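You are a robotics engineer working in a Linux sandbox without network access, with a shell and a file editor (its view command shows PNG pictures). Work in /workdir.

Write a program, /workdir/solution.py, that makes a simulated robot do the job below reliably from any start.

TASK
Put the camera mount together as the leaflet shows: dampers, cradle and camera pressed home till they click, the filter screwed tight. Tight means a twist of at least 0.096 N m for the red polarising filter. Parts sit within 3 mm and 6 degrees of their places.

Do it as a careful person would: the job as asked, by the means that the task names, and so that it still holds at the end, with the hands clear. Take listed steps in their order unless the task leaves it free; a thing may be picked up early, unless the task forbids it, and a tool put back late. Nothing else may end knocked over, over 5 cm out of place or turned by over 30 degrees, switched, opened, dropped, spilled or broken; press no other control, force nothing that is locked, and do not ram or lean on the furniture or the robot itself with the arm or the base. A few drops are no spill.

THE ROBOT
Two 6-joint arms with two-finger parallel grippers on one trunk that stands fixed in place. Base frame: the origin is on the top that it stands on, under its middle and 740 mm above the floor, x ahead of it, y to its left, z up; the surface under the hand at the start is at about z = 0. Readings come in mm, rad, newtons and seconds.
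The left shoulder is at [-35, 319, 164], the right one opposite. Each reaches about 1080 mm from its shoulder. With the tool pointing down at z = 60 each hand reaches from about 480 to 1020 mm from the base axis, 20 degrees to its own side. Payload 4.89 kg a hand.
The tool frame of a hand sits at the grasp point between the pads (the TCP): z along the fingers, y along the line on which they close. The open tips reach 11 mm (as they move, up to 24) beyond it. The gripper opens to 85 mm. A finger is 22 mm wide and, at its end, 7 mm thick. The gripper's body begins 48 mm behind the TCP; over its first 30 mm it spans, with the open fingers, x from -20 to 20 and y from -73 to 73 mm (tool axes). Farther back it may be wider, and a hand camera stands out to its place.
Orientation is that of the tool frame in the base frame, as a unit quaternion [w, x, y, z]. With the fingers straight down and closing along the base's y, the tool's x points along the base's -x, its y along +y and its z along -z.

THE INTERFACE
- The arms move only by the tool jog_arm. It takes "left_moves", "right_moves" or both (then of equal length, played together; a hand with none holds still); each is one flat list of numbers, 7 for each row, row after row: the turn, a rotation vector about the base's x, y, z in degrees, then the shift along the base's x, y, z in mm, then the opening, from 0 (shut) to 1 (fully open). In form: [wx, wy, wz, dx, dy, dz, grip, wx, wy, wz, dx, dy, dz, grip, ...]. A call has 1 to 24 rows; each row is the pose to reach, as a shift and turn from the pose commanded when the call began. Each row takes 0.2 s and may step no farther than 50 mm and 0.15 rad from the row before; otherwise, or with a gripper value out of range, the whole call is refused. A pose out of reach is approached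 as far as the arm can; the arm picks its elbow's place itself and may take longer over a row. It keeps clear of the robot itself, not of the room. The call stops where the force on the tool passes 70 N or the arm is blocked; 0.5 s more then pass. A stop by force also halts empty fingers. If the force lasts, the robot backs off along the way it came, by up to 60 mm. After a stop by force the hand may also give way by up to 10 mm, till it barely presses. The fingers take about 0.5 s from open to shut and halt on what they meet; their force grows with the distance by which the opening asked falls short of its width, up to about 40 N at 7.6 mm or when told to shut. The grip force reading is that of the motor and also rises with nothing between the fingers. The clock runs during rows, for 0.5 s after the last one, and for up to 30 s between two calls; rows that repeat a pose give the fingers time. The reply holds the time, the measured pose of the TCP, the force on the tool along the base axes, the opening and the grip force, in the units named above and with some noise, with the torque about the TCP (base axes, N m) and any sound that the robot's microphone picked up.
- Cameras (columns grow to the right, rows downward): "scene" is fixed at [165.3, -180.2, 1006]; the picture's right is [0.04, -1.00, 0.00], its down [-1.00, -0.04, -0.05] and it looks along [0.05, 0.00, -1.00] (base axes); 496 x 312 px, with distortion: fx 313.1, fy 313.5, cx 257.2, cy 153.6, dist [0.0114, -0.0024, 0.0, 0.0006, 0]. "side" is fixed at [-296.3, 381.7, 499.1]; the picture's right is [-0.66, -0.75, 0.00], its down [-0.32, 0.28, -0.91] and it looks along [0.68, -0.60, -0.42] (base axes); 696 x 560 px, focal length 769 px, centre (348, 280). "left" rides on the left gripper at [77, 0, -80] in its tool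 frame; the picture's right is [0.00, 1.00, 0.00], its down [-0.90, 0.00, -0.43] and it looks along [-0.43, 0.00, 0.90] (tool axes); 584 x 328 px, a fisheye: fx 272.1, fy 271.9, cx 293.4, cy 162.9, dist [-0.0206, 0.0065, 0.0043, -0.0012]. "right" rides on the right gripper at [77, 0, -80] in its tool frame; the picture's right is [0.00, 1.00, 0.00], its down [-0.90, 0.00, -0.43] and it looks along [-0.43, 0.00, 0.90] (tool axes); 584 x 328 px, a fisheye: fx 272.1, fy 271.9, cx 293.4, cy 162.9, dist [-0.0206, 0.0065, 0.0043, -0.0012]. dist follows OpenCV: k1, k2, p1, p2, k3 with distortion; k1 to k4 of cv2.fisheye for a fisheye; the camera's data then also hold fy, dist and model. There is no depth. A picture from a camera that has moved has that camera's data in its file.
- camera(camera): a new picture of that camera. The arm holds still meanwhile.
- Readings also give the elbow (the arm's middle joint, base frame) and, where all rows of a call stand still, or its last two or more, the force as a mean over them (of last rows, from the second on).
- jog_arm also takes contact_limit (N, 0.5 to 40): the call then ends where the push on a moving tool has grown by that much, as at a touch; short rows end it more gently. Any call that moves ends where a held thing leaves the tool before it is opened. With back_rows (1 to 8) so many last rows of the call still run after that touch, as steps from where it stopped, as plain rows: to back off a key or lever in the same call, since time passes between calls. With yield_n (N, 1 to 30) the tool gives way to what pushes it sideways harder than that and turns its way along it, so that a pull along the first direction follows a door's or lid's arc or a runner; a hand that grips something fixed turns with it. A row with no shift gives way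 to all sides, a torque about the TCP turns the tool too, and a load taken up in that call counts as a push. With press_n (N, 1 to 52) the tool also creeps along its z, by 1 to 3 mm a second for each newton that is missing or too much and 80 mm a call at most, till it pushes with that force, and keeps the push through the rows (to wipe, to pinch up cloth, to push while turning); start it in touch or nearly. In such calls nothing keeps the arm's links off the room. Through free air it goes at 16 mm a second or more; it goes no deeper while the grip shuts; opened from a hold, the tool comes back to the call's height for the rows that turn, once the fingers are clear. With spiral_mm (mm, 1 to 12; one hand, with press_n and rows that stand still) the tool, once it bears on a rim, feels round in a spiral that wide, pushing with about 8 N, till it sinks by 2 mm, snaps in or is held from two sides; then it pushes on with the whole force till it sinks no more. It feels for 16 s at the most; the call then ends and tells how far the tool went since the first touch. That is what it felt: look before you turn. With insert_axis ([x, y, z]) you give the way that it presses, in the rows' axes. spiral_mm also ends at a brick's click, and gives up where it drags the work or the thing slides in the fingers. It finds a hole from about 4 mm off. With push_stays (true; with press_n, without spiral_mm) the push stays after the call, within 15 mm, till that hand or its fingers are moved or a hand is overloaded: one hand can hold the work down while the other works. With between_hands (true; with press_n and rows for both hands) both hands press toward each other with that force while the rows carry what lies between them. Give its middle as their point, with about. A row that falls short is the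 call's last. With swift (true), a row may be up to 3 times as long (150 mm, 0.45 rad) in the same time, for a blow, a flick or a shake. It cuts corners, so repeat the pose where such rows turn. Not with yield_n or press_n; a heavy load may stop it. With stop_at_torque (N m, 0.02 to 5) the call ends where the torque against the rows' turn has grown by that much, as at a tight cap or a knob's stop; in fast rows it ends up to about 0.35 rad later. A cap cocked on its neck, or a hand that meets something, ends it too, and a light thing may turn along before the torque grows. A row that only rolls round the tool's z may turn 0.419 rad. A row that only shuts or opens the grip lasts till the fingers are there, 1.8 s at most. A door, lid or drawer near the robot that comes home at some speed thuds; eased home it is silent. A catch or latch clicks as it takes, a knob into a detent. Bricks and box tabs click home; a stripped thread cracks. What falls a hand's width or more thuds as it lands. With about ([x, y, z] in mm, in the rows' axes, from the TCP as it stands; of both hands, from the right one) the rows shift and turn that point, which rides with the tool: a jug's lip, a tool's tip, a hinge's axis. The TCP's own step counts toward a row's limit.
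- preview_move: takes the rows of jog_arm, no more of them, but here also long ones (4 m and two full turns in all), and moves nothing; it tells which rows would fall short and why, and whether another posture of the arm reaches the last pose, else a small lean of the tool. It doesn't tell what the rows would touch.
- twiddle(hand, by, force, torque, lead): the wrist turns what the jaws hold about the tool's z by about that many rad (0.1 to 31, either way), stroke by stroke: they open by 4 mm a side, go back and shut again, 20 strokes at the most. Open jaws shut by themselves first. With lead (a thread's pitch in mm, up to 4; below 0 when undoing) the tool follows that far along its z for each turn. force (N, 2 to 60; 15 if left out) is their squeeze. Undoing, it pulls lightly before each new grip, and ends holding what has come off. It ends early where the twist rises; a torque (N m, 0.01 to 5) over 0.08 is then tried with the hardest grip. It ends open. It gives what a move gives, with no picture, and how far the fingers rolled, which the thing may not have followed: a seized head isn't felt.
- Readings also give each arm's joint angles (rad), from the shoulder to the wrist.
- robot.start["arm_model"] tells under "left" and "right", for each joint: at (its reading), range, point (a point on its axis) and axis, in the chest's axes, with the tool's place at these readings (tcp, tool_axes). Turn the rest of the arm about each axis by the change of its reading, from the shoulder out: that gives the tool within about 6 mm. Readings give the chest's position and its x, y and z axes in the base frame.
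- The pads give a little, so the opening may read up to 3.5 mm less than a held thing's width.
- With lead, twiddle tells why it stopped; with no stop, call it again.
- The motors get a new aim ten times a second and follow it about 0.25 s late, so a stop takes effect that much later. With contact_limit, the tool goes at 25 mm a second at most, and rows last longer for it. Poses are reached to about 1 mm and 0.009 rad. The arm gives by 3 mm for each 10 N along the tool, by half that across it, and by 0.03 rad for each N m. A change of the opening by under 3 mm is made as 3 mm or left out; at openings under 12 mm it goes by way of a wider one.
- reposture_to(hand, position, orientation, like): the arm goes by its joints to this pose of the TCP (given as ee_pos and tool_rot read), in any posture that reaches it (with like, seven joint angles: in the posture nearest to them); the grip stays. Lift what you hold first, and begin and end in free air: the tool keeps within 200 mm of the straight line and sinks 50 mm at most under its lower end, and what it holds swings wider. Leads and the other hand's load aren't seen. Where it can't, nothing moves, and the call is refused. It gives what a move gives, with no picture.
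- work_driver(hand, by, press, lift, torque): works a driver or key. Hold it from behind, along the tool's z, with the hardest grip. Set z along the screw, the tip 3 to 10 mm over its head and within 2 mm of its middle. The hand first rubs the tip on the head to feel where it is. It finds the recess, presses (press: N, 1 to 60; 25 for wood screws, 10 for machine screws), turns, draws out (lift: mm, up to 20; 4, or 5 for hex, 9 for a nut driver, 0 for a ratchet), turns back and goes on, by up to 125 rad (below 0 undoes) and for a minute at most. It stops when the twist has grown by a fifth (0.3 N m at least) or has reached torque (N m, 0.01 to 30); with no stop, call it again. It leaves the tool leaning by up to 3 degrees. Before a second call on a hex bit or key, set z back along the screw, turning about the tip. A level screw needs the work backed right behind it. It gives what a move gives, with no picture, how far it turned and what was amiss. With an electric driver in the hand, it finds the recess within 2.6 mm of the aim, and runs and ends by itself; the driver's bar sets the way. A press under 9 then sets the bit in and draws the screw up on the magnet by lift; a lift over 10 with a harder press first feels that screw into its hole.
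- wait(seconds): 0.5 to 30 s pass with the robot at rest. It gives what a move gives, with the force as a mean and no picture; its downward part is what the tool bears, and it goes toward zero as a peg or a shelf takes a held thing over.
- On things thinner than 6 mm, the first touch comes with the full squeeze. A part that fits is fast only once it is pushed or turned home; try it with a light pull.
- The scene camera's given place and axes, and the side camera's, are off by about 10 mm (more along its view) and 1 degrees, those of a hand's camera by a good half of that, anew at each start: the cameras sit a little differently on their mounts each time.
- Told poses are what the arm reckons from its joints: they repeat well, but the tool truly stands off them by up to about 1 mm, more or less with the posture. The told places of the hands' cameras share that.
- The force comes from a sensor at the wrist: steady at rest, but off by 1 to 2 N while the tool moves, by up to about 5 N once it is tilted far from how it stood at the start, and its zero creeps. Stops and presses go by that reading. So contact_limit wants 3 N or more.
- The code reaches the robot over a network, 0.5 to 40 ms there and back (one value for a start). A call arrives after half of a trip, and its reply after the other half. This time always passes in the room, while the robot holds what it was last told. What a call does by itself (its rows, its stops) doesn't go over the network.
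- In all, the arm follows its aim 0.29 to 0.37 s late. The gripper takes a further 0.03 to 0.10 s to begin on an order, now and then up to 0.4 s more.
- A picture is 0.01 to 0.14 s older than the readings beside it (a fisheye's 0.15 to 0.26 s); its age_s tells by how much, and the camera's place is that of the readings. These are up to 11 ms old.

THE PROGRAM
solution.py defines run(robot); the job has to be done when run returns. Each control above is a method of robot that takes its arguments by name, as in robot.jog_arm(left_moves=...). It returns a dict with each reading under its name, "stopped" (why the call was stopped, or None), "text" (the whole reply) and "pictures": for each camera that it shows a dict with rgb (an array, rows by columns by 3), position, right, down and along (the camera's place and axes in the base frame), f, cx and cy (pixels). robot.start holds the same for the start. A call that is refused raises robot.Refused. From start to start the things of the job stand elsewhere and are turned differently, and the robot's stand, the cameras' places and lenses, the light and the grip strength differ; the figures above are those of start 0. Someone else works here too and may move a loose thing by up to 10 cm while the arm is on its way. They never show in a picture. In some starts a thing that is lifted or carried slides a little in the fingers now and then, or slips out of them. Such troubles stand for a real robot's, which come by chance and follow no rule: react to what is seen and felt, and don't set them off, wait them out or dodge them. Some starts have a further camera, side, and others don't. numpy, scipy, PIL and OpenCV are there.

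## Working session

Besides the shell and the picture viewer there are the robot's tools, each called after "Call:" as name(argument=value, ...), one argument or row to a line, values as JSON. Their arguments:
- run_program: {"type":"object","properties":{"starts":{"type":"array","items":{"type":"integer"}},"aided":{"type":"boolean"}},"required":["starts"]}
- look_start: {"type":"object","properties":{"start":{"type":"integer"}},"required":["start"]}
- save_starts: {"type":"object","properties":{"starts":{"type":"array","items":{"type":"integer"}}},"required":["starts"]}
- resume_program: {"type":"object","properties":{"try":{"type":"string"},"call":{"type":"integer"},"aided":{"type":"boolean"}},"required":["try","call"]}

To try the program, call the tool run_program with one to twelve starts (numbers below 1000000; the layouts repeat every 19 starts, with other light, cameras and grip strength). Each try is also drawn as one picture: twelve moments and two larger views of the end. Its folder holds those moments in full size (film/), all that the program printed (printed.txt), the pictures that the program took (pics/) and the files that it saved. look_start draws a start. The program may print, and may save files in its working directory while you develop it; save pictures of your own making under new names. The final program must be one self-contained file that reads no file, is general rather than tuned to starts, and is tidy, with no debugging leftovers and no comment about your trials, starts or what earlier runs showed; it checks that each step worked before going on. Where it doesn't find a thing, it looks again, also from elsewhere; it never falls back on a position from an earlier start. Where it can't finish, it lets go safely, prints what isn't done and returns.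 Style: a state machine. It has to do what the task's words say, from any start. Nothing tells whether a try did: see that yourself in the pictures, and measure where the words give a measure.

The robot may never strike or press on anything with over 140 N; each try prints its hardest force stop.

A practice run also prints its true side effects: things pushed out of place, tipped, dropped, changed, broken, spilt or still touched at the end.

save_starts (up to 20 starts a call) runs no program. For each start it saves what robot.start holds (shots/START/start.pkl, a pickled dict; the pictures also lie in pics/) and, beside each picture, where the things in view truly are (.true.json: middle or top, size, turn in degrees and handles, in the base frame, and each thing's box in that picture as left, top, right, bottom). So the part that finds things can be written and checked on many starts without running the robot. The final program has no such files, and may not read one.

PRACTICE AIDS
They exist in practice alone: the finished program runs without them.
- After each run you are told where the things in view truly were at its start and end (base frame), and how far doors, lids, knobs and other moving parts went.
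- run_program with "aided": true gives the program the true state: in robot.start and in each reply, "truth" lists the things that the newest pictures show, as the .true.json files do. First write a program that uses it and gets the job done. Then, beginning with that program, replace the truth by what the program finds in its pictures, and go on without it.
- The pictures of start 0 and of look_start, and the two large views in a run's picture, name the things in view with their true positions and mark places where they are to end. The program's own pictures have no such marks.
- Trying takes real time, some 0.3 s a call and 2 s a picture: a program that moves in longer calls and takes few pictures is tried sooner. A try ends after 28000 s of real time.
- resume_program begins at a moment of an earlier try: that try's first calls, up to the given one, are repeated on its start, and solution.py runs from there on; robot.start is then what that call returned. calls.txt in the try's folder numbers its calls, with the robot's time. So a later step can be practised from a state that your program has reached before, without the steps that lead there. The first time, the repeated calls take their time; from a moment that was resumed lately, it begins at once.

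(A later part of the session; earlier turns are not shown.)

```bash
cd /workdir && cat src/50_kin.py src/60_arm.py
```

```text
# ---------------------------------------------------------------- the arms' geometry (the right one is the left one's mirror image)

SHOULDER = np.array([60., 420., 164.])
UPPER_ARM, FOREARM, WRIST_ASIDE, WRIST_LINK, HAND = 425., 392., 134., 100., 242.
JOINT_LOW = np.array([-2.9, -1.6, .2, -1.1, .3, -2.95])
JOINT_HIGH = np.array([2.9, 1.9, 2.8, 4.7, 2.85, 2.95])
MIRROR = {'left': np.array([1., 1., 1.]), 'right': np.array([1., -1., 1.])}
CAMERA_AT = np.array([77., 0., -80.])
CAMERA_ALONG = np.array([-.43, 0., .903])


def forward(hand, q):
    """The tool's pose at these joint angles, and balls (x, y, z, radius) that cover the arm."""
    out, aside = np.array([np.cos(q[0]), -np.sin(q[0]), 0]), np.array([-np.sin(q[0]), -np.cos(q[0]), 0])

    def leaning(angle):
        return np.sin(angle) * out + np.cos(angle) * UP

    pitch = q[1] + q[2] - q[3]
    link = leaning(pitch + np.pi / 2)
    elbow = SHOULDER + UPPER_ARM * leaning(q[1])
    knuckle = elbow + FOREARM * leaning(q[1] + q[2])
    wrist = knuckle + WRIST_ASIDE * aside + WRIST_LINK * link
    z = aside * np.cos(q[4]) - leaning(pitch) * np.sin(q[4])
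    x = np.cross(z, link) * np.sin(q[5]) - link * np.cos(q[5])
    chain = [(SHOULDER + WRIST_ASIDE * aside, elbow + WRIST_ASIDE * aside, 6, 62), (elbow, knuckle, 8, 50),
             (knuckle - 20 * aside, knuckle + WRIST_ASIDE * aside, 4, 48), (wrist - 125 * link, wrist + 10 * link, 4, 48)]
    balls = np.vstack([np.c_[np.linspace(a, b, n) * MIRROR[hand], np.full(n, radius)] for a, b, n, radius in chain])
    p, x, z = (v * MIRROR[hand] for v in (wrist + HAND * z, x, z))
    return Pose(p, np.c_[x, np.cross(z, x), z]), balls


def inverse(hand, pose, any_roll=False):
    """The joint angles for a tool pose, elbow up; None where it is out of reach."""
    p, x, z = (v * MIRROR[hand] for v in (pose.p, pose.R[:, 0], pose.R[:, 2]))
    wrist = p - HAND * z - SHOULDER
    if norm(wrist[:2]) < WRIST_ASIDE + 100:
        return None
    radius = np.sqrt(norm(wrist[:2]) ** 2 - WRIST_ASIDE ** 2)
    swing = -np.arctan2(wrist[1], wrist[0]) - np.arctan2(WRIST_ASIDE, radius)
    out, aside = np.array([np.cos(swing), -np.sin(swing), 0]), np.array([-np.sin(swing), -np.cos(swing), 0])
    link = np.cross(aside, z) / norm(np.cross(aside, z))
    far, high = radius - WRIST_LINK * link @ out, wrist[2] - WRIST_LINK * link[2]
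    cosine = (far ** 2 + high ** 2 - UPPER_ARM ** 2 - FOREARM ** 2) / (2 * UPPER_ARM * FOREARM)
    if abs(cosine) > 1:
        return None
    bend = np.arccos(cosine)
    lift = np.arctan2(far, high) - np.arctan2(FOREARM * np.sin(bend), UPPER_ARM + FOREARM * cosine)
    roll = np.arctan2(x @ np.cross(z, link), -x @ link)
    q = np.array([swing, lift, bend, lift + bend - np.arctan2(-link[2], link @ out), np.arccos(z @ aside), roll])
    return q if np.all(((JOINT_LOW <= q) & (q <= JOINT_HIGH))[:5 if any_roll else 6]) else None


def finger_reach(gap):
    """How far the fingertips stand beyond the TCP at that opening."""
    return np.sqrt(57.15 ** 2 - (gap / 2 - 6) ** 2) - 33.6


def hand_balls(gap):
    """Balls that cover the hand, in the tool's frame; the first four are the fingertips' corners."""
    tip, half = finger_reach(gap), gap / 2
    paired = [(-6, half + 3.5, tip - 5, 5), (6, half + 3.5, tip - 5, 5), (-5, half + 7, tip - 18, 8),
              (5, half + 7, tip - 18, 8), (0, half + 10, tip - 36, 15), (0, 33 + .3 * gap, -45, 17),
              (0, 35 + .22 * gap, -68, 20), (0, 18, -75, 24)]
    single = [(0, 0, -115, 40), (0, 0, -150, 42), (0, 0, -195, 45), (0, 0, -250, 50),
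              (79, 0, -88, 24), (50, 0, -110, 22)]
    return np.array([(x, side * y, z, r) for x, y, z, r in paired for side in (-1, 1)] + single)


def pinch(point, side, tilt, gap, beyond, across=0.):
    """The tool pose in which the fingertips reach beyond the point by that much."""
    axes = hand_axes(side, tilt)
    return Pose(point - axes @ [across, 0, finger_reach(gap) - beyond], axes)


def aimed(target, side, tilt, distance):
    """The tool pose in which the hand camera looks at the target from that distance."""
    axes = hand_axes(side, tilt)
    return Pose(target - axes @ (CAMERA_AT + distance * CAMERA_ALONG), axes)


# ---------------------------------------------------------------- what is in the way

def box(x0, x1, y0, y1, top, margin):
    """An obstacle on the table: its frame, half its size, and the margin round it."""
    return Pose([(x0 + x1) / 2, (y0 + y1) / 2, 0]), ((x1 - x0) / 2, (y1 - y0) / 2, top), margin


ROBOT_STAND = [box(0, 0, 0, 0, 25, 62), box(-80, 80, -25, 25, 115, 10), box(0, 0, 0, 0, 2000, 40),
               box(-900, 170, -1200, -570, 2000, 15)]


class Room:
    """The table, the leaflet and a list of obstacles."""

    def __init__(self, leaflet, obstacles, parts=()):
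        self.leaflet = leaflet
        obstacles = list(obstacles)
        for member in (m for part in parts for m in part.members()):
            half = np.array(KINDS[member.kind].size) / 2
            obstacles.append((member.pose @ Pose([0, 0, half[2]]), half, 3.))
        frames, self.halves, self.margins = (np.array(column) for column in zip(*obstacles))
        self.origins, self.axes = np.array([f.p for f in frames]), np.array([f.R for f in frames])

    def clearance(self, balls):
        """By how much the balls keep clear of everything but the table."""
        local = (balls[None, :, :3] - self.origins[:, None]) @ self.axes
        distance = (norm(np.maximum(abs(local) - self.halves[:, None], 0), axis=2) - self.margins[:, None]).min(0)
        if self.leaflet:
            distance = np.minimum(distance, self.leaflet.distance(balls[:, :3]) - 8)
        return (distance - balls[:, 3]).min()


# ---------------------------------------------------------------- moving an arm

class Trouble(Exception):
    """A step did not go as it should."""


class Arm:
    def __init__(self, robot, hand):
        self.robot, self.hand, self.reading = robot, hand, robot.start
        self.opening = 85.
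        self.camera_error = None
        self.load = None      # the part in the fingers, with its pose in the tool's frame

    def read(self, name):
        return self.reading[f'{self.hand}_{name}']

    @property
    def pose(self):
        return Pose(self.read('ee_pos'), Rotation.from_quat(np.roll(self.read('tool_rot'), -1)).as_matrix())

    @property
    def joints(self):
        return np.array(self.read('joint angles'))[[0, 1, 3, 4, 5, 6]]

    @property
    def side(self):
        return self.pose.yaw

    def look(self):
        picture = self.robot.camera(camera=self.hand)['pictures'][self.hand]
        error = np.zeros(6) if self.camera_error is None else self.camera_error
        return View(picture, self.pose, self.read('finger_gap'), error)

    # -- planning

    def balls(self, q, gap, load=None):
        tool, arm = forward(self.hand, q)
        hand = hand_balls(gap)
        if load:
            points = np.vstack([member.points() for member in load.members()])
            hand = np.vstack([hand, np.c_[points, np.full(len(points), 4.)]])
        return np.vstack([np.c_[tool(hand[:, :3]), hand[:, 3]], arm])

    def clearance(self, room, q, gap, load=None):
        """How clear of the room the arm is at these joint angles; negative where it is not."""
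        if q is None:
            return -np.inf
        balls = self.balls(q, gap, load)
        return room.clearance(balls) if (balls[:, 2] - balls[:, 3]).min() > -4.5 else -np.inf

    def clearance_at(self, room, poses, gap, load=None, any_roll=False):
        least = np.inf
        for pose in poses:
            least = min(least, self.clearance(room, inverse(self.hand, pose, any_roll), gap, load))
            if least < 0:
                break
        return least

    def raised(self, pose, height):
        """Joint angles for the pose lifted to that height, drawn in toward the shoulder if need be."""
        inward = heading(bearing(SHOULDER * MIRROR[self.hand] - pose.p))
        rise = max(0, height - pose.p[2])
        options = (inverse(self.hand, pose + rise * (UP + share * inward)) for share in (0, .3, .6, 1))
        return next((q for q in options if q is not None), None)

    def route(self, room, goal):
        """Joint angles to pass through, as low as may be, on a clear way to the goal; None if there is none."""
        start, end = self.joints, inverse(self.hand, goal)
        gap = KINDS[self.load.kind].width if self.load else self.opening
        if self.clearance(room, end, gap, self.load) < 0:
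            return None
        least = min(0, max(self.clearance(room, start, gap, self.load), -8) - .5)
        ready = inverse(self.hand, READY[self.hand])
        for by_way, rise in itertools.product(([], [ready]), (0, 20, 45, 80, 130, 200)):
            height = max(self.pose.p[2], goal.p[2]) + rise
            stops = [start, self.raised(self.pose, height), *by_way, self.raised(goal, height), end]
            if stops[1] is None:
                stops[1] = start
            if all(q is not None for q in stops) and all(
                    self.clearance(room, q, gap, self.load) >= least for q in between(stops, .02)):
                return stops[1:]
        return None

    # -- moving

    def play(self, poses, **options):
        """One call that takes the tool through these poses."""
        now, rows = self.pose, []
        for pose in poses:
            rows += [*Rotation.from_matrix(pose.R @ now.R.T).as_rotvec(degrees=True), *(pose.p - now.p), self.opening / 85]
        self.reading = self.robot.jog_arm(**{f'{self.hand}_moves': [float(x) for x in rows]}, **options)
        if self.load and self.read('finger_gap') < KINDS[self.load.kind].width - 8:
            kind, self.load = self.load.kind, None
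            raise Trouble(f'the {kind} slipped out of the fingers')
        if self.reading['stopped'] and not options:
            raise Trouble(self.reading['stopped'])
        return bool(self.reading['stopped'])

    def follow(self, stops):
        """Goes through these joint angles."""
        poses = [forward(self.hand, q)[0] for q in between([self.joints, *stops], .004)]
        longest, rows = (20 if self.load else 40), [self.pose]
        for pose in poses:
            if norm(pose.p - rows[-1].p) > longest or angle_between(pose, rows[-1]) > .12 or pose is poses[-1]:
                rows.append(pose)
        for k in range(1, len(rows), 20):
            self.play(rows[k:k + 20])

    def line(self, goal, step=15., **options):
        """Goes straight to the goal and rests there.  Tells whether a touch ended the move."""
        start = self.pose
        spin = Rotation.from_matrix(goal.R @ start.R.T).as_rotvec()
        count = int(max(min(norm(goal.p - start.p) / step, 21), norm(spin) / .14)) + 1
        poses = [Pose(start.p + share * (goal.p - start.p), Rotation.from_rotvec(share * spin).as_matrix() @ start.R)
                 for share in np.arange(1, count + 1) / count]
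        return self.play((poses + [goal] * 2)[:24], **options)

    def settle(self, goal, tolerance=1.):
        for _ in range(4):
            self.line(goal)
            if norm(self.pose.p - goal.p) < tolerance:
                break
        if norm(self.pose.p - goal.p) > 3 or angle_between(self.pose, goal) > .05:
            raise Trouble('the arm fell short of its aim')

    def travel(self, room, goal):
        """Goes to the goal by a clear way.  Tells whether there was one."""
        stops = self.route(room, goal)
        if stops is not None:
            self.follow(stops)
            self.settle(goal)
        return stops is not None

    def grip(self, opening):
        self.opening = opening
        self.play([self.pose] * 4)

    def rise(self, by):
        """Goes up, and toward the shoulder where the reach ends."""
        q = self.raised(self.pose, self.pose.p[2] + by)
        self.line(self.pose + by * UP if q is None else forward(self.hand, q)[0])


def between(stops, step):
    """Joint angles along straight legs through the stops; the light wrist joints count for less."""
    for a, b in zip(stops, stops[1:]):
        yield from np.linspace(a, b, int(norm((b - a) * [1, 1, 1, .5, .5, .2]) / step) + 2)[1:]


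def angle_between(a, b):
    return np.arccos(np.clip((np.sum(a.R * b.R) - 1) / 2, -1, 1))


READY = {'left': Pose([300, -120, 300], hand_axes(180)), 'right': Pose([380, -300, 320], hand_axes(180))}
LEFT_ASIDE = Pose([380, 220, 340], hand_axes(180))
RIGHT_UPRIGHT = np.array([0, 0, .45, 0, np.pi / 2, 0])
RIGHT_PARKED = RIGHT_UPRIGHT + [np.pi / 2, 0, 0, 0, 0, 0]
```

```bash
cd /workdir && cat src/70_job.py
```

```text
# ---------------------------------------------------------------- the job

# Hand poses (TCP, camera side, tilt) from which the table and the leaflet are surveyed.
SURVEY = [((295, -170, 328), 180, -20), ((333, -92, 322), 110, 0), ((290, -182, 317), 20, -20),
          ((334, -217, 315), 250, -5), ((296, -170, 205), 180, 28), ((375, -157, 175), 140, 0),
          ((300, -330, 220), 110, -5)]
CLOSER_LOOKS = [(x, y) for y in (-120, -280, 30, -430) for x in (280, 420, 140)]
SPOTS = [(x, y) for x in range(170, 411, 20) for y in range(-310, -29, 20)]
SNUG, TIGHT = .1, .18     # N m
MOST_TROUBLES, MOST_GRASPS, MOST_STROKES = 4, 16, 24     # for any one step

# A way to take a part: the tool's pose, the tilt with which to set it down, and what is to follow.
Grasp = namedtuple('Grasp', 'pose tilt purpose')


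class Thread:
    """How far the filter is screwed on, and how it is held for that."""

    def __init__(self, hold, side):
        self.hold, self.side = hold, side
        self.push, self.turned, self.strokes, self.snug = KINDS['filter'].push, 0., 0, False


class Job:
    """A state machine: each state is a method that returns the next one."""

    def __init__(self, robot):
        self.robot = robot
        self.left, self.right = Arm(robot, 'left'), Arm(robot, 'right')
        self.arm = self.left
        self.leaflet, self.furniture = None, list(ROBOT_STAND)
        self.mount = Part('plate')
        self.loose = []
        self.part = self.grasp = self.seat = self.thread = None
        self.troubles = self.grasps = self.pushes = 0

    def run(self):
        state = self.prepare
        while state:
            try:
                state = state()
            except (Trouble, self.robot.Refused) as trouble:
                print('Trouble:', trouble)
                self.troubles += 1
                state = self.recover if self.troubles < MOST_TROUBLES else self.give_up

    # -- what is known

    @property
    def steps_left(self):
        return STEPS[len(self.mount.riders):]

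    def room(self, without=None, arm=None):
        """What an arm has to keep clear of."""
        idle = self.right if (arm or self.arm) is self.left else self.left
        q = RIGHT_PARKED if idle is self.right else inverse('left', LEFT_ASIDE)
        balls = [(Pose(ball[:3]), (0, 0, 0), ball[3] + 20) for ball in idle.balls(q, 85)]
        x, y, z = SHOULDER * MIRROR[idle.hand]
        parts = [p for p in [self.mount, *self.loose] if p.pose and p is not without]
        return Room(self.leaflet, [*self.furniture, *balls, box(x, x, y, y, z + 10, 90)], parts)

    def missing(self):
        """The kinds of the parts whose places are not known."""
        needed = Counter(kind for kind, _ in self.steps_left) - Counter(part.kind for part in self.loose)
        return ['plate'] * (self.mount.pose is None) + list(needed)

    def find_mount(self, views):
        return next((find.pose for find in search(views, self.leaflet, self.mount)), None)

    def find_loose(self, views, kind):
        """The poses of the parts of that kind in the views, but for the mounted ones."""
        mounted = [m for m in self.mount.members() if m.kind == kind] if self.mount.pose else []
        finds = search(views, self.leaflet, Part(kind), self.mount.pose)
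        return [f.pose for f in finds if all(apart(Part(kind, f.pose).middle, m.middle) > 13 for m in mounted)]

    def take_stock(self, views):
        """Adds the parts that the views show to those that are known."""
        for kind in self.missing():
            if kind == 'plate':
                self.mount.pose = self.find_mount(views)
                continue
            for part in (Part(kind, pose) for pose in self.find_loose(views, kind)):
                if kind in self.missing() and all(apart(p.middle, part.middle) > 15 for p in self.loose if p.kind == kind):
                    self.loose.append(part)

    # -- looking

    def view_of(self, target, side, nearest=165):
        """A picture of the target from a clear viewpoint, as near and as close to that side as may be."""
        room = self.room()
        options = sorted(itertools.product((0, 50, 120, 200), (0, -15, 15, -30, 30), range(-180, 180, 30)),
                         key=lambda o: o[0] / 50 + abs(o[1] + 3) / 15 + abs(o[2]) / 100)
        for farther, tilt, swing in options:
            if self.arm.travel(room, aimed(target, side + swing, tilt, nearest + farther)):
                return self.arm.look()
        return None

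    def spot(self, part, view):
        """The pose in which the view shows that part, near where it was; None if it does not."""
        found = fit([view], part.outlines(), part.pose)
        if found.score > .42 and (part is self.mount or part is not self.part):
            return found.pose
        poses = [self.find_mount([view])] if part is self.mount else self.find_loose([view], part.kind)
        others = [p.middle for p in self.loose if p.kind == part.kind and p is not part]
        seen = sorted((Part(part.kind, pose) for pose in poses if pose), key=lambda s: apart(s.middle, part.middle))
        return next((s.pose for s in seen if apart(s.middle, part.middle) < 130
                     and all(apart(s.middle, other) > 15 for other in others)), None)

    def glance_round(self, view):
        """Notes where the loose parts close by are, in case one has been moved."""
        for part in self.loose:
            if part is not self.part and view.shows(part.middle) and norm(part.middle - view.pose.p) < 300:
                pose = self.spot(part, view)
                if pose and apart(pose.p, part.pose.p) > 10:
                    part.pose = pose

    def locate(self, part, side):
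        """Looks at a part from close by, follows it if it has been moved, and notes its pose."""
        misses = 0
        for _ in range(6):
            aim = part.middle
            view = self.view_of(aim, side + 70 * misses, (175 if part is self.mount else 165) + 40 * misses)
            pose = view and self.spot(part, view)
            if pose:
                part.pose = pose
                self.glance_round(view)
                if apart(part.middle, aim) < 20:
                    return view
            misses += pose is None
            if misses == 3:
                break
        raise Trouble(f'the {part.kind} is not to be seen where it was')

    # -- planning

    def ways_to_take(self, part):
        """Groups of grasps, the most useful group first."""
        kind = KINDS[part.kind]
        if part.lying:
            stub, barrel = bearing(part.pose.R[:, 2]), part.pose([0, 0, 9])

            def grasp(side, tilt):
                beyond = (7.9 - 12 * abs(np.sin(np.radians(tilt)))) / np.cos(np.radians(tilt))
                return pinch(barrel, side, tilt, kind.width, min(beyond, 7), -1)

            for tilt in (20, 15, 10):
                yield [Grasp(grasp(stub, tilt), min(-45, tilt - 63), 'stand')]
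            for lean in (0, 10, 20):
                yield [Grasp(grasp(stub + yaw, tilt), tilt, 'move') for yaw in (0, 180) for tilt in {lean, -lean}]
        else:
            for lean in (0, 10, 20, 30):
                point = part.pose([0, 0, kind.tips + 11 * np.sin(np.radians(lean))])
                purpose = 'move' if lean or part is self.mount else 'mount'
                yield [Grasp(pinch(point, part.pose.yaw + yaw, tilt, kind.width, 0), tilt, purpose)
                       for yaw in kind.alike for tilt in {lean, -lean}]

    def above(self, part, grasp):
        """The pose from which the fingers go down round the part."""
        top = max(member.points()[:, 2].max() for member in part.members())
        return grasp.pose + (top + 12 - grasp.pose([0, 0, 23])[2]) * UP

    def best_grasp(self, arm, part, room):
        def merit(grasp):
            clear = arm.clearance_at(room, [grasp.pose, self.above(part, grasp)], KINDS[part.kind].opening)
            if clear < 0:
                return -np.inf
            roll = inverse(arm.hand, grasp.pose)[5]
            return min(clear, 12) - abs(roll - arm.joints[5]) - .5 * roll ** 2

        for group in self.ways_to_take(part):
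            best = max(group, key=merit)
            if merit(best) > -np.inf:
                return best if arm is self.left else best._replace(tilt=tilt_of(best.pose), purpose='move')
        return None

    def roomy(self, plate):
        """Whether the left hand can work all round a mount that stands there."""
        room = self.room(arm=self.left, without=self.mount)
        poses = [Pose(plate([0, 0, 100]), hand_axes(side)) for side in range(0, 360, 30)]
        poses += [Pose(plate([*pin, z]), hand_axes(plate.yaw + bearing(pin) + 180)) for pin in PINS for z in (70, 130)]
        return self.left.clearance_at(room, poses, 55, any_roll=True) > 3

    def places_to_put(self):
        """Tool poses that put the load down at a free spot, the nearest spots first; and how it will then lie."""
        arm, load, room = self.arm, self.arm.load, self.room()
        corners = np.vstack([hand_balls(KINDS[load.kind].width)[:4, :3], load.middle])
        here, body = arm.pose(load.middle), np.vstack([load.surface(), load.pose.p])
        spots = sorted(SPOTS, key=lambda spot: apart(spot, here))
        for space, spot, swing in itertools.product((28, 16), spots, (0, 30, -30, 60, -60, 90, -90, 135, -135, 180)):
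            axes = hand_axes(arm.side + swing, self.grasp.tilt)
            lowest = min((body @ axes.T)[:, 2].min(), (corners @ axes.T)[:, 2].min() - 7)
            put = Pose(np.r_[spot - (axes @ load.middle)[:2], -lowest], axes)
            lies = put @ load.pose
            after = Part(load.kind, Pose([*lies.p[:2], 0]) if self.grasp.purpose == 'stand' else lies)
            points = after.points()
            if room.clearance(np.c_[points, np.full(len(points), space)]) < 0:
                continue
            if arm.clearance_at(room, [put, put + 30 * UP], KINDS[load.kind].opening) < 3:
                continue
            if self.roomy(lies) if load.kind == 'plate' else self.handy(after, room):
                yield put, after.pose

    def handy(self, part, room):
        """Whether the left hand can go on with a part that lies so."""
        grasp = self.best_grasp(self.left, part, self.room(arm=self.left))
        return grasp is not None and grasp.purpose != 'move'

    def sweep(self, room, tool):
        """How far, up to half a turn, the hand can roll clockwise from that pose."""
        for angle in range(0, 181, 15):
            if self.arm.clearance_at(room, [Pose(tool.p, turn('z', -angle) @ tool.R)], KINDS['filter'].opening) < 0:
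                return angle - 15
        return 180

    def seats(self):
        """The poses on the mount that the load can be brought to, the best first."""
        name, offset = self.steps_left[0]
        kind, room, rated = KINDS[name], self.room(), []
        for yaw in kind.alike:
            seat = Pose([*offset, kind.seat], turn('z', yaw))
            tool = self.mount.pose @ seat @ self.arm.load.pose.inverse()
            if self.arm.clearance_at(room, [self.viewpoint(tool)], kind.width, self.arm.load) < 0:
                continue
            if self.arm.clearance_at(self.room(without=self.mount), [tool, tool + 40 * UP], kind.opening) < 0:
                continue
            merit = -abs(inverse('left', tool)[5] - self.arm.joints[5])
            if name == 'damper':
                merit += 20 * heading(tool.yaw) @ heading(bearing(self.mount.pose.p - tool.p))
            elif name == 'filter':
                merit += self.sweep(self.room(without=self.mount), tool)
            rated.append((merit, yaw, seat))
        return [seat for _, _, seat in sorted(rated, reverse=True)]

    def viewpoint(self, seated):
        """The pose from which the load and its seat are both in the picture."""
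        kind = KINDS[self.arm.load.kind]
        return seated + ((kind.lead + 10) * UP - kind.step_back * heading(seated.yaw))

    # -- actions that several states share

    def use(self, arm):
        """Gets the other arm out of the way, and this one ready."""
        if arm is self.arm:
            return
        if not self.arm.travel(self.room(), LEFT_ASIDE if self.arm is self.left else READY['right']):
            raise Trouble(f'the {self.arm.hand} arm finds no way back')
        self.arm = arm
        if arm is self.left:
            self.right.follow([RIGHT_UPRIGHT, RIGHT_PARKED])
        else:
            self.right.follow([RIGHT_UPRIGHT, inverse('right', READY['right'])])
            if arm.camera_error is None:
                self.overview()

    def overview(self):
        """Pictures of the whole table.  The first ones that an arm takes also calibrate its camera."""
        arm, room, views = self.arm, self.room(), []
        arm.grip(85)
        for position, side, tilt in SURVEY:
            shift = (60, -80, 0) if arm is self.right else np.zeros(3)
            if arm.travel(room, Pose(position, hand_axes(side + 25 * self.troubles * (not self.leaflet), tilt)) + shift):
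                views.append(arm.look())
        if len(views) < 4:
            raise Trouble('too few viewpoints are in reach')
        if arm.camera_error is None:
            error, points = calibrate(views)
            leaflet = self.leaflet or Leaflet(points)
            if len(points) < 60 or not leaflet.found:
                raise Trouble('the pictures show too little to calibrate the camera')
            arm.camera_error = error
            if not self.leaflet:
                self.leaflet = leaflet
                tray = find_tray(views, leaflet)
                self.furniture += [box(*tray, 26, 3)] if tray else []
                self.furniture.append(box(180, 700, (tray[2] if tray else 110) + 125, 700, 130, 10))
        return views

    def let_go(self, opening, rise):
        self.arm.load = None
        self.arm.grip(opening)
        self.arm.rise(rise)

    def free_hand(self):
        arm = self.arm
        if arm.load:
            arm.rise(max(0, 100 - arm.pose.p[2]))
            self.set_down()
        else:
            self.let_go(max(arm.opening, min(85, arm.read('finger_gap') + 20)), max(0, 130 - arm.pose.p[2]))

    def lower_load(self):
        """Rests the load on whatever is under it."""
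        if self.arm.load:
            self.arm.line(Pose([*self.arm.pose.p[:2], 15], self.arm.pose.R), 4, contact_limit=4)
            self.arm.load = None

    def close_on(self, name):
        self.arm.grip(0)
        if not -6 < self.arm.read('finger_gap') - KINDS[name].width < 2.5:
            raise Trouble(f'the fingers did not close on the {name} as they should')

    def track_mount(self, view, *covers):
        """Refines the mount's pose from a picture in which it should be where it was."""
        outlines = self.mount.outlines(*(self.mount.pose.inverse()(cover) for cover in covers))
        found = fit([view], outlines, self.mount.pose, (3, 3, 0, 0, 0, .05), reaches=(3, 2, 1, 1))
        if found.score < .3:
            raise Trouble('the mount is not where it was')
        self.mount.pose = found.pose

    def load_pose(self, view):
        """Measures how the load sits in the fingers."""
        arm = self.arm
        found = fit([view], arm.load.outlines(), arm.pose @ arm.load.pose, (4, 1, .5, 0, .01, .01), arm.pose.R)
        if found.score < .4:
            raise Trouble(f'the {arm.load.kind} does not sit in the fingers as it should')
        return arm.pose.inverse() @ found.pose

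    # -- states

    def prepare(self):
        self.left.line(Pose([*self.left.pose.p[:2], LEFT_ASIDE.p[2]], LEFT_ASIDE.R), 40)
        self.left.line(LEFT_ASIDE, 40)
        self.right.follow([RIGHT_UPRIGHT + [max(self.right.joints[0], -.3), 0, 0, 0, 0, 0], RIGHT_PARKED])
        return self.survey

    def survey(self):
        self.use(self.left)
        views = self.overview()
        self.mount.pose, self.loose = None, []
        self.take_stock(views)
        return self.seek

    def seek(self):
        """Goes over the table from nearer by for what the survey did not show."""
        for x, y in CLOSER_LOOKS:
            if not self.missing():
                break
            view = self.view_of(np.array([x, y, 0.]), 150 + 50 * self.troubles, 270)
            if view:
                self.take_stock([view])
        if self.mount.pose is None:
            raise Trouble('the plate is nowhere to be seen')
        self.part = self.mount
        self.locate(self.mount, self.arm.side)
        return self.choose

    def choose(self):
        self.use(self.left)
        if not self.steps_left:
            return self.regrip if self.thread else self.finish
        kind = self.steps_left[0][0]
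        if all(part.kind != kind for part in self.loose):
            raise Trouble(f'the {kind} is nowhere to be seen')
        if not self.roomy(self.mount.pose):
            self.part = self.mount
            return self.take

        def effort(part):
            grasp = self.best_grasp(self.left, part, self.room(without=part))
            rank = ('mount', 'stand', 'move').index(grasp.purpose) if grasp else 3
            return rank, apart(part.middle, self.mount.middle)

        self.part = min((part for part in self.loose if part.kind == kind), key=effort)
        return self.take

    def take(self):
        part, kind = self.part, KINDS[self.part.kind]
        self.grasps += 1
        if self.grasps > MOST_GRASPS:
            return self.give_up
        for arm in (self.left, self.right):
            grasp = self.best_grasp(arm, part, self.room(part, arm))
            if grasp or arm is self.left:
                self.use(arm)
                arm.grip(85)
                self.locate(part, grasp.pose.yaw if grasp else arm.side)
                grasp = self.best_grasp(arm, part, self.room(part))
            if grasp:
                break
        else:
            raise Trouble(f'neither hand can get at the {part.kind}')
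        arm.grip(kind.opening)
        if not arm.travel(self.room(), self.above(part, grasp)):
            raise Trouble(f'there is no clear way to the {part.kind}')
        arm.line(grasp.pose, 4, contact_limit=5)
        view = arm.look()
        found = fit([view], part.outlines(), part.pose)
        if arm.pose.p[2] > grasp.pose.p[2] + 2.5 or found.score < .25 or apart(found.pose.p, part.pose.p) > 5:
            raise Trouble(f'the {part.kind} is not between the fingers')
        self.glance_round(view)
        self.close_on(part.kind)
        pose = part.pose if part.lying else Pose(part.pose.p, turn('z', grasp.pose.yaw))
        if part is self.mount:
            pose = part.pose
        held = Pose(arm.pose.p, grasp.pose.R).inverse() @ pose
        held.p[1] = 0
        self.grasp, self.pushes, arm.load = grasp, 0, Part(part.kind, held, part.riders)
        self.loose = [p for p in self.loose if p is not part]
        part.pose = None
        arm.rise(15)
        return self.align if grasp.purpose == 'mount' else self.set_down

    def set_down(self):
        arm, part = self.arm, self.part
        for put, pose in itertools.islice(self.places_to_put(), 12):
            if arm.travel(self.room(), put + 14 * UP):
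                break
        else:
            raise Trouble(f'there is no free spot for the {part.kind}')
        arm.line(put + -5 * UP, 1.5, contact_limit=3.5)
        if arm.pose.p[2] > put.p[2] + 7:
            raise Trouble(f'something is in the way under the {part.kind}')
        part.pose = pose
        if part is not self.mount:
            self.loose.append(part)
        self.let_go(KINDS[part.kind].opening, 15 + max(m.points()[:, 2].max() for m in part.members()))
        if part is self.mount:
            self.use(self.left)
            self.locate(self.mount, self.arm.side)
        return self.choose

    def align(self):
        """Brings the load over its seat, with both measured in one picture."""
        arm, kind = self.arm, KINDS[self.arm.load.kind]
        for self.seat in self.seats():
            if arm.travel(self.room(), self.viewpoint(self.mount.pose @ self.seat @ arm.load.pose.inverse())):
                break
        else:
            raise Trouble(f'there is no clear way to the seat of the {arm.load.kind}')
        view = arm.look()
        arm.load.pose = self.load_pose(view)
        self.track_mount(view, arm.pose(arm.load.surface()))
        seated = self.mount.pose @ self.seat @ arm.load.pose.inverse()
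        arm.line(seated + (kind.lead + 10) * UP)
        arm.settle(seated + (kind.lead + 3) * UP, .25)
        return self.engage if arm.load.kind == 'filter' else self.press

    def press(self):
        arm, name = self.arm, self.arm.load.kind
        kind = KINDS[name]
        self.pushes += 1
        arm.line(arm.pose + -(kind.lead + 5 + .35 * kind.push) * UP, 1, contact_limit=kind.push)
        if clicked(arm.reading):
            self.mount.riders.append(Part(name, self.seat))
            self.let_go(kind.opening, kind.size[2] - kind.tips + 12)
            return self.inspect
        if self.pushes < 3:
            arm.rise(kind.lead + 10)
            return self.align
        raise Trouble(f'the {name} does not go home')

    def inspect(self):
        """Checks that the part mounted last sits in its place, and where the mount now stands."""
        self.arm.grip(85)
        for swing in (0, 90, 90):
            view = self.locate(self.mount, self.arm.side + swing)
            rider = self.mount.members()[-1]
            found = fit([view], rider.outlines(), rider.pose)
            if found.score > .35 and apart(found.pose.p, rider.pose.p) < 3:
                self.troubles = self.grasps = 0
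                return self.choose
        raise Trouble(f'the {self.mount.riders.pop().kind} is not in its place')

    def engage(self):
        """Sets the filter on the lens."""
        arm, kind = self.arm, KINDS['filter']
        if not arm.line(arm.pose + -(kind.lead + 9) * UP, 1, contact_limit=4):
            raise Trouble('the filter does not meet the lens')
        self.mount.riders.append(Part('filter', self.seat + UP))
        self.thread, arm.load = Thread(arm.load.pose, arm.side), None
        return self.screw

    def screw(self):
        """One stroke on the filter: a quick one until it is snug, then a slow one that tightens it."""
        arm, thread, before = self.arm, self.thread, self.arm.pose
        angle = self.sweep(self.room(without=self.mount), before)
        angle, step, torque = (min(angle, 46), 2, TIGHT) if thread.snug else (angle, 8, SNUG)
        poses = [Pose(before.p, turn('z', -a) @ before.R) for a in np.r_[step:angle:step, angle]]
        stopped = arm.play(poses, press_n=thread.push, stop_at_torque=torque, about=(before.R @ thread.hold.p).tolist())
        stopped = stopped and 'torque' in arm.reading['stopped']
        thread.turned += np.degrees(angle_between(before, arm.pose))
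        thread.strokes += 1
        if stopped and thread.snug:
            self.mount.riders[-1].pose, self.thread = self.seat, None
            self.let_go(KINDS['filter'].opening, 30)
            return self.inspect
        if thread.strokes > MOST_STROKES:
            return self.give_up
        if thread.snug or stopped:
            thread.push = min(thread.push + 2, 16)
        thread.snug = stopped
        return self.regrip

    def regrip(self):
        """Takes a new hold on the filter."""
        arm, kind = self.arm, KINDS['filter']

        def tool():
            return Pose(self.mount.members()[-1].pose.p, turn('z', self.thread.side)) @ rest

        rest = self.thread.hold.inverse()
        rest = Pose([0, 0, 0], turn('z', -rest.yaw)) @ rest
        arm.grip(kind.opening)
        if norm(arm.pose.p - tool().p) < 10:
            arm.follow([inverse(arm.hand, tool())])
        elif not arm.travel(self.room(), tool() + 30 * UP):
            raise Trouble('there is no clear way to the filter')
        arm.settle(tool())
        self.track_mount(arm.look())
        arm.settle(tool(), .4)
        self.close_on('filter')
        return self.screw

    def recover(self):
        """Gets the hand empty and clear, and starts anew from a survey."""
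        self.free_hand()
        return self.survey

    def finish(self):
        self.arm.travel(self.room(), READY['left'])
        print('The camera mount is put together.')

    def give_up(self):
        for attempt in (self.free_hand, self.lower_load, self.free_hand):
            with contextlib.suppress(Trouble, self.robot.Refused):
                attempt()
        undone = [f'mounting a {kind}' for kind, _ in self.steps_left] + ['tightening the filter'] * bool(self.thread)
        print('Not done:', ', '.join(undone) or 'the last check')


def tilt_of(tool):
    return np.degrees(np.arctan2(-tool.R[2, 0], -tool.R[2, 2]))


def clicked(reading):
    return any(line.startswith('heard') and ('snap' in line or 'click' in line) for line in reading['text'].split('\n'))


def run(robot):
    Job(robot).run()
```

```bash
cd /workdir && cat tools/debug.py tools/dev.py tools/build.sh tools/trouble.sh tools/stats.py tools/slides.py; ls runs | tail -30; nproc
```

```text
# ======== development hooks (not part of the final program)
import pickle as _pk, time as _tm, traceback as _tb, sys as _sys
_LOG = open('log.txt', 'w'); _N = [0]; _JOB = [None]; _STATE = ['']
def _log(*a):
    print(*a, file=_LOG); _LOG.flush()
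def _r(v, n=1): return np.round(np.asarray(v, float), n).tolist()
_play = Arm.play
def _play2(self, poses, **o):
    try: return _play(self, poses, **o)
    finally:
        _N[0] += 1; l = self.reading
        ex = [s.replace('the force on the tool changed by as much as was asked','TOUCH').split('; the commanded')[0][:150] for s in l['text'].split('\n') if not s.startswith(('left_', 'right_', 'chest', 't:', 'left joints', 'right joints'))]
        if o or ex or self.opening == 0 and len(poses) == 4 and not self.load:
            _log(f'   #{_N[0]} t{l["t"]}', self.hand[0], {k: v for k, v in o.items() if k != 'about'}, self.read('ee_pos'), round(self.side), 'aim', _r(poses[-1].p), 'F', self.read('contact_force'), 'Mz', self.read('moment')[2], 'gap', self.read('finger_gap'), self.read('grip_force'), ex or '')
Arm.play = _play2
_look = Arm.look
def _look2(self):
    r = self.robot.camera(camera=self.hand); _N[0] += 1; p = r['pictures'][self.hand]; j = _JOB[0]
    def pp(x): return None if x is None else (x.p, x.R)
    _pk.dump(dict(picture=p, cal=self.camera_error, truth=r.get('truth'), tool=pp(self.pose), hand=self.hand, gap=self.read('finger_gap'), state=_STATE[0], t=self.reading['t'],
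                  load=self.load and (self.load.kind, pp(self.load.pose)), mount=pp(j.mount.pose), riders=[(x.kind, pp(x.pose)) for x in j.mount.riders],
                  part=j.part and (j.part.kind, pp(j.part.pose)), leaflet=j.leaflet and j.leaflet.__dict__), open(f'look{_N[0]:03d}.pkl', 'wb'))
    _log(f'   #{_N[0]} look', self.hand[0], _r(self.pose.p, 0), round(self.side), round(tilt_of(self.pose)))
    return View(p, self.pose, self.read('finger_gap'), np.zeros(6) if self.camera_error is None else self.camera_error)
Arm.look = _look2
_fit = fit
def fit(views, outlines, start, *a, **k):
    f = _fit(views, outlines, start, *a, **k); who = _sys._getframe(1).f_code.co_name
    if who not in ('<genexpr>', 'search') and not (who == 'spot' and _sys._getframe(2).f_code.co_name != 'locate'):
        d = f.pose.p - start.p; w = Rotation.from_matrix(f.pose.R @ start.R.T).as_rotvec(degrees=True)
        if len(a) > 1: d, w = a[1].T @ d, a[1].T @ w
        _log(f'      fit {who}/{outlines[0].channel}', _r(f.pose.p), 'd', _r(d), 'w', _r(w), f'score {f.score:.2f} shown {f.shown:.2f}')
    return f
def _wrap(name):
    f = getattr(Job, name)
    def g(self):
        _STATE[0] = name; _log(f'{name} {self.part.kind if self.part else ""} t{self.arm.reading["t"]} cpu{_tm.process_time():.0f}')
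        try: r = f(self)
        except Exception as e:
            _log('  !!', repr(e))
            if not isinstance(e, Trouble): _log(_tb.format_exc())
            raise
        if name == 'seek': _log('   cal', _r(self.left.camera_error, 3), ' '.join('%s(%d,%d)%s' % (p.kind[:3], *p.middle[:2], 'L' * int(p.lying)) for p in [self.mount] + self.loose if p.pose))
        if name == 'screw' and self.thread: _log('   turned', round(self.thread.turned))
        if name == 'take' and self.grasp: _log('   grasp', self.arm.hand, self.grasp.purpose, round(tilt_of(self.grasp.pose)), self.grasp.tilt)
        return r
    setattr(Job, name, g)
for _n in STATES: _wrap(_n)
def run(robot):
    _JOB[0] = Job(robot)
    try: _JOB[0].run()
    except Exception as e: _log(_tb.format_exc()); print('CRASH', repr(e)[:150])
import glob,pickle,json,sys,os,time
for _f in sorted(glob.glob('/workdir/src/[0-9]*.py')): exec(compile(open(_f).read(),_f,'exec'))
CALS=pickle.load(open('/workdir/v/cals.pkl','rb'))
def load(f,cal=None):
    p,last,truth=pickle.load(open(f,'rb'))
    if cal is None: cal=CALS.get(os.path.dirname(f),CALS['runs/005_start10'])
    v=View(p,tcp(last),last['left_finger_gap'],cal); v.last=last; v.truth=truth; v.name=f; return v
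def tcp(last,h='left'):
    q=last[h+'_tool_rot']; return Pose(last[h+'_ee_pos'],Rotation.from_quat([q[1],q[2],q[3],q[0]]).as_matrix())
def truepose(t):
    k=t['name'].split()[-1]; c=np.array(t['centre'])
    if k=='damper' and t['tilt']>45:
        R=turn('z',t['yaw']+180)@turn('y',90); return k,Pose(np.r_[c[:2],8.5]-13*R[:,2],R)
    return k,Pose([c[0],c[1],t['foot_top_z'][0]],turn('z',t['yaw']))
def overlay(v,items,size=110,sc=3,centre=None):
    im=cv2.resize((255*(v.rgb[...,::-1]/255.)**.8).astype(np.uint8),None,fx=sc,fy=sc,interpolation=cv2.INTER_CUBIC)
    for kind,pose in items:
        for o in OUTLINES[kind]:
            e,_=find_edges(v,o,pose,1)
            if not len(e.points): continue
            for a,b,w in zip(v.pixels(pose(e.points)),v.pixels(e.found),e.weight):
                cv2.circle(im,tuple(((a+.5)*sc-.5).round().astype(int)),1,(0,255,0),-1)
                if w>.3: cv2.circle(im,tuple(((b+.5)*sc-.5).round().astype(int)),0,(255,0,255),-1)
    if size is None: return im
    c=v.pixels(items[0][1]([0,0,12]) if centre is None else centre)*sc
    return cv2.getRectSubPix(im,(size*sc,size*sc),(float(round(c[0])),float(round(c[1]))))
def grid(ims,cols,out='v/a.png',labels=None):
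    ims=[i.copy() for i in ims]
    for i,l in zip(ims,labels or []): cv2.putText(i,l,(3,14),0,.45,(0,255,255),1)
    while len(ims)%cols: ims.append(0*ims[0])
    cv2.imwrite(out,np.vstack([np.hstack(ims[i:i+cols]) for i in range(0,len(ims),cols)]))
def look(run,n,gap=85):
    d=pickle.load(open(glob.glob(f'/workdir/runs/{run}*')[0]+f'/look{n:03d}.pkl' if isinstance(n,int) else n,'rb'))
    v=View(d['picture'],Pose(*d['tool']),d.get('gap',gap),d['cal'] if d['cal'] is not None else np.zeros(6)); v.d=d; v.truth=d['truth']; v.tool=Pose(*d['tool'])
    v.mount=Part('plate',d['mount'] and Pose(*d['mount']),[Part(k,Pose(*p)) for k,p in d['riders']])
    v.load=d['load'] and Part(d['load'][0],v.tool@Pose(*d['load'][1])); v.part=d['part'] and d['part'][1] and Part(d['part'][0],Pose(*d['part'][1]))
    v.leaflet=None
    if d['leaflet']: v.leaflet=Leaflet.__new__(Leaflet); v.leaflet.__dict__.update(d['leaflet'])
    return v
def draw(v,parts,box=(152,432,90,328),sc=2,mask=True):
    im=cv2.resize((255*(v.rgb[...,::-1]/255.)**.7).astype(np.uint8),None,fx=sc,fy=sc,interpolation=cv2.INTER_CUBIC)
    if mask: cv2.drawContours(im,cv2.findContours(cv2.resize(v.fingers,None,fx=sc,fy=sc,interpolation=0),cv2.RETR_LIST,cv2.CHAIN_APPROX_NONE)[0],-1,(0,200,255),1)
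    for p in parts:
        if not p or not p.pose: continue
        for o in p.outlines():
            e,_=find_edges(v,o,p.pose,1)
            if not len(e.points): continue
            for a,b,w in zip(v.pixels(p.pose(e.points)),v.pixels(e.found),e.weight):
                cv2.circle(im,tuple(((a+.5)*sc-.5).round().astype(int)),1,(0,255,0) if w>.5 else (0,0,255),-1)
    return im[int(box[2]*sc):int(box[3]*sc),int(box[0]*sc):int(box[1]*sc)]
#!/bin/bash
cd /workdir; cat src/[0-9]*.py > solution.py
if [ "$1" != final ]; then echo "STATES='prepare survey seek choose take set_down align press push_home inspect engage screw regrip unscrew recover finish give_up'.split(); STATES=[s for s in STATES if hasattr(Job,s)]" >> solution.py; cat tools/debug.py >> solution.py; fi
python -m pyflakes solution.py 2>/dev/null | head; python -c "import ast;ast.parse(open('solution.py').read())"; wc -l solution.py
#!/bin/bash
# usage: trouble.sh run [lines before]
for d in runs/$1*; do if grep -q '!!' $d/log.txt; then echo "== $d"; grep -v ' look [lr]' $d/log.txt | grep -B${2:-2} '!!' | grep -v '^--' | sed 's/stopped in row [0-9]* ([a-z]* hand): //' | cut -c1-190; fi; done
import re,glob,sys,collections,numpy as np
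S=collections.defaultdict(list)
for d in sorted(glob.glob(f'runs/{sys.argv[1]}*')):
    L=open(d+'/log.txt').read().split('\n'); st=''; sc=[]; g=[]
    for l in L:
        if l and l[0]!=' ': st=' '.join(l.split()[:2])
        m=re.search(r'fit (\S+) .* d (\[.*?\]) w (\[.*?\]) score (\S+) shown',l)
        if m: S[st+' '+m[1].split('/')[0]].append((float(m[4]),d.split('t')[-1],eval(m[2]),eval(m[3])))
        m=re.search(r"'press_n': (\d+), 'stop_at_torque': (\S+)\} (\[.*?\]) (\S+) aim.*Mz (\S+) gap",l)
        if m: sc.append(f"{'S' if float(m[2])>.12 else ''}{'!' if 'stopped' in l else ''}{m[5]}")
        m=re.search(r'turned (\d+)',l)
        if m: t=m[1]
        m=re.search(r'gap \S+ (\d\d\.\d)',l)
        if m: g.append(float(m[1]))
    print(d[9:],'grip',round(np.median(g)) if g else '', 'turned',t if sc else '',' '.join(sc), 'presses',sum(l.startswith('press') for l in L),'snaps',sum('snap' in l for l in L), 'takes',sum(l.startswith('take') for l in L))
if len(sys.argv)>2:
  for k,v in sorted(S.items()):
    v.sort(); D=np.array([x[2] for x in v]); W=np.array([x[3] for x in v]); print(k,len(v),'low',[(x[0],x[1]) for x in v[:3]],'med',v[len(v)//2][0],'maxd',abs(D).max(0),abs(W).max(0))
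import glob,pickle,sys,numpy as np
for d in sorted(glob.glob(f'runs/{sys.argv[1]}*')):
    out=[]; prev=None
    for f in sorted(glob.glob(d+'/look*.pkl')):
        x=pickle.load(open(f,'rb')); p,R=x['tool']
        if not x['part'] or not x['truth']: continue
        T=[t for t in x['truth'] if t['name'].endswith(x['part'][0])]
        if not T: continue
        t=min(T,key=lambda t:np.linalg.norm(np.array(t['centre'])-p)); c=R.T@(np.array(t['centre'])-p)
        if x['state']=='take': prev=c
        if x['state']=='align' and prev is not None:
            dd=c-prev
            if abs(dd[0])>1.6 or abs(dd[2])>1.6 or t['tilt']>1.5: out.append(f"{f[-7:-4]} {x['part'][0][:3]} {dd.round(1)} tilt {t['tilt']}")
    print(d[5:],*out,sep=' | ')
005_start7
005_start9
006_start10
007_start10
008_start10
009_start10
010_start10
011_start10
012_start10
013_start10
014_start10
015_start10
016_start10
017_start0
017_start1
017_start2
017_start3
017_start4
017_start5
018_start0
018_start1
018_start11
018_start3
018_start4
018_start5
018_start6
018_start7
018_start8
018_start9
019_start4
2
```

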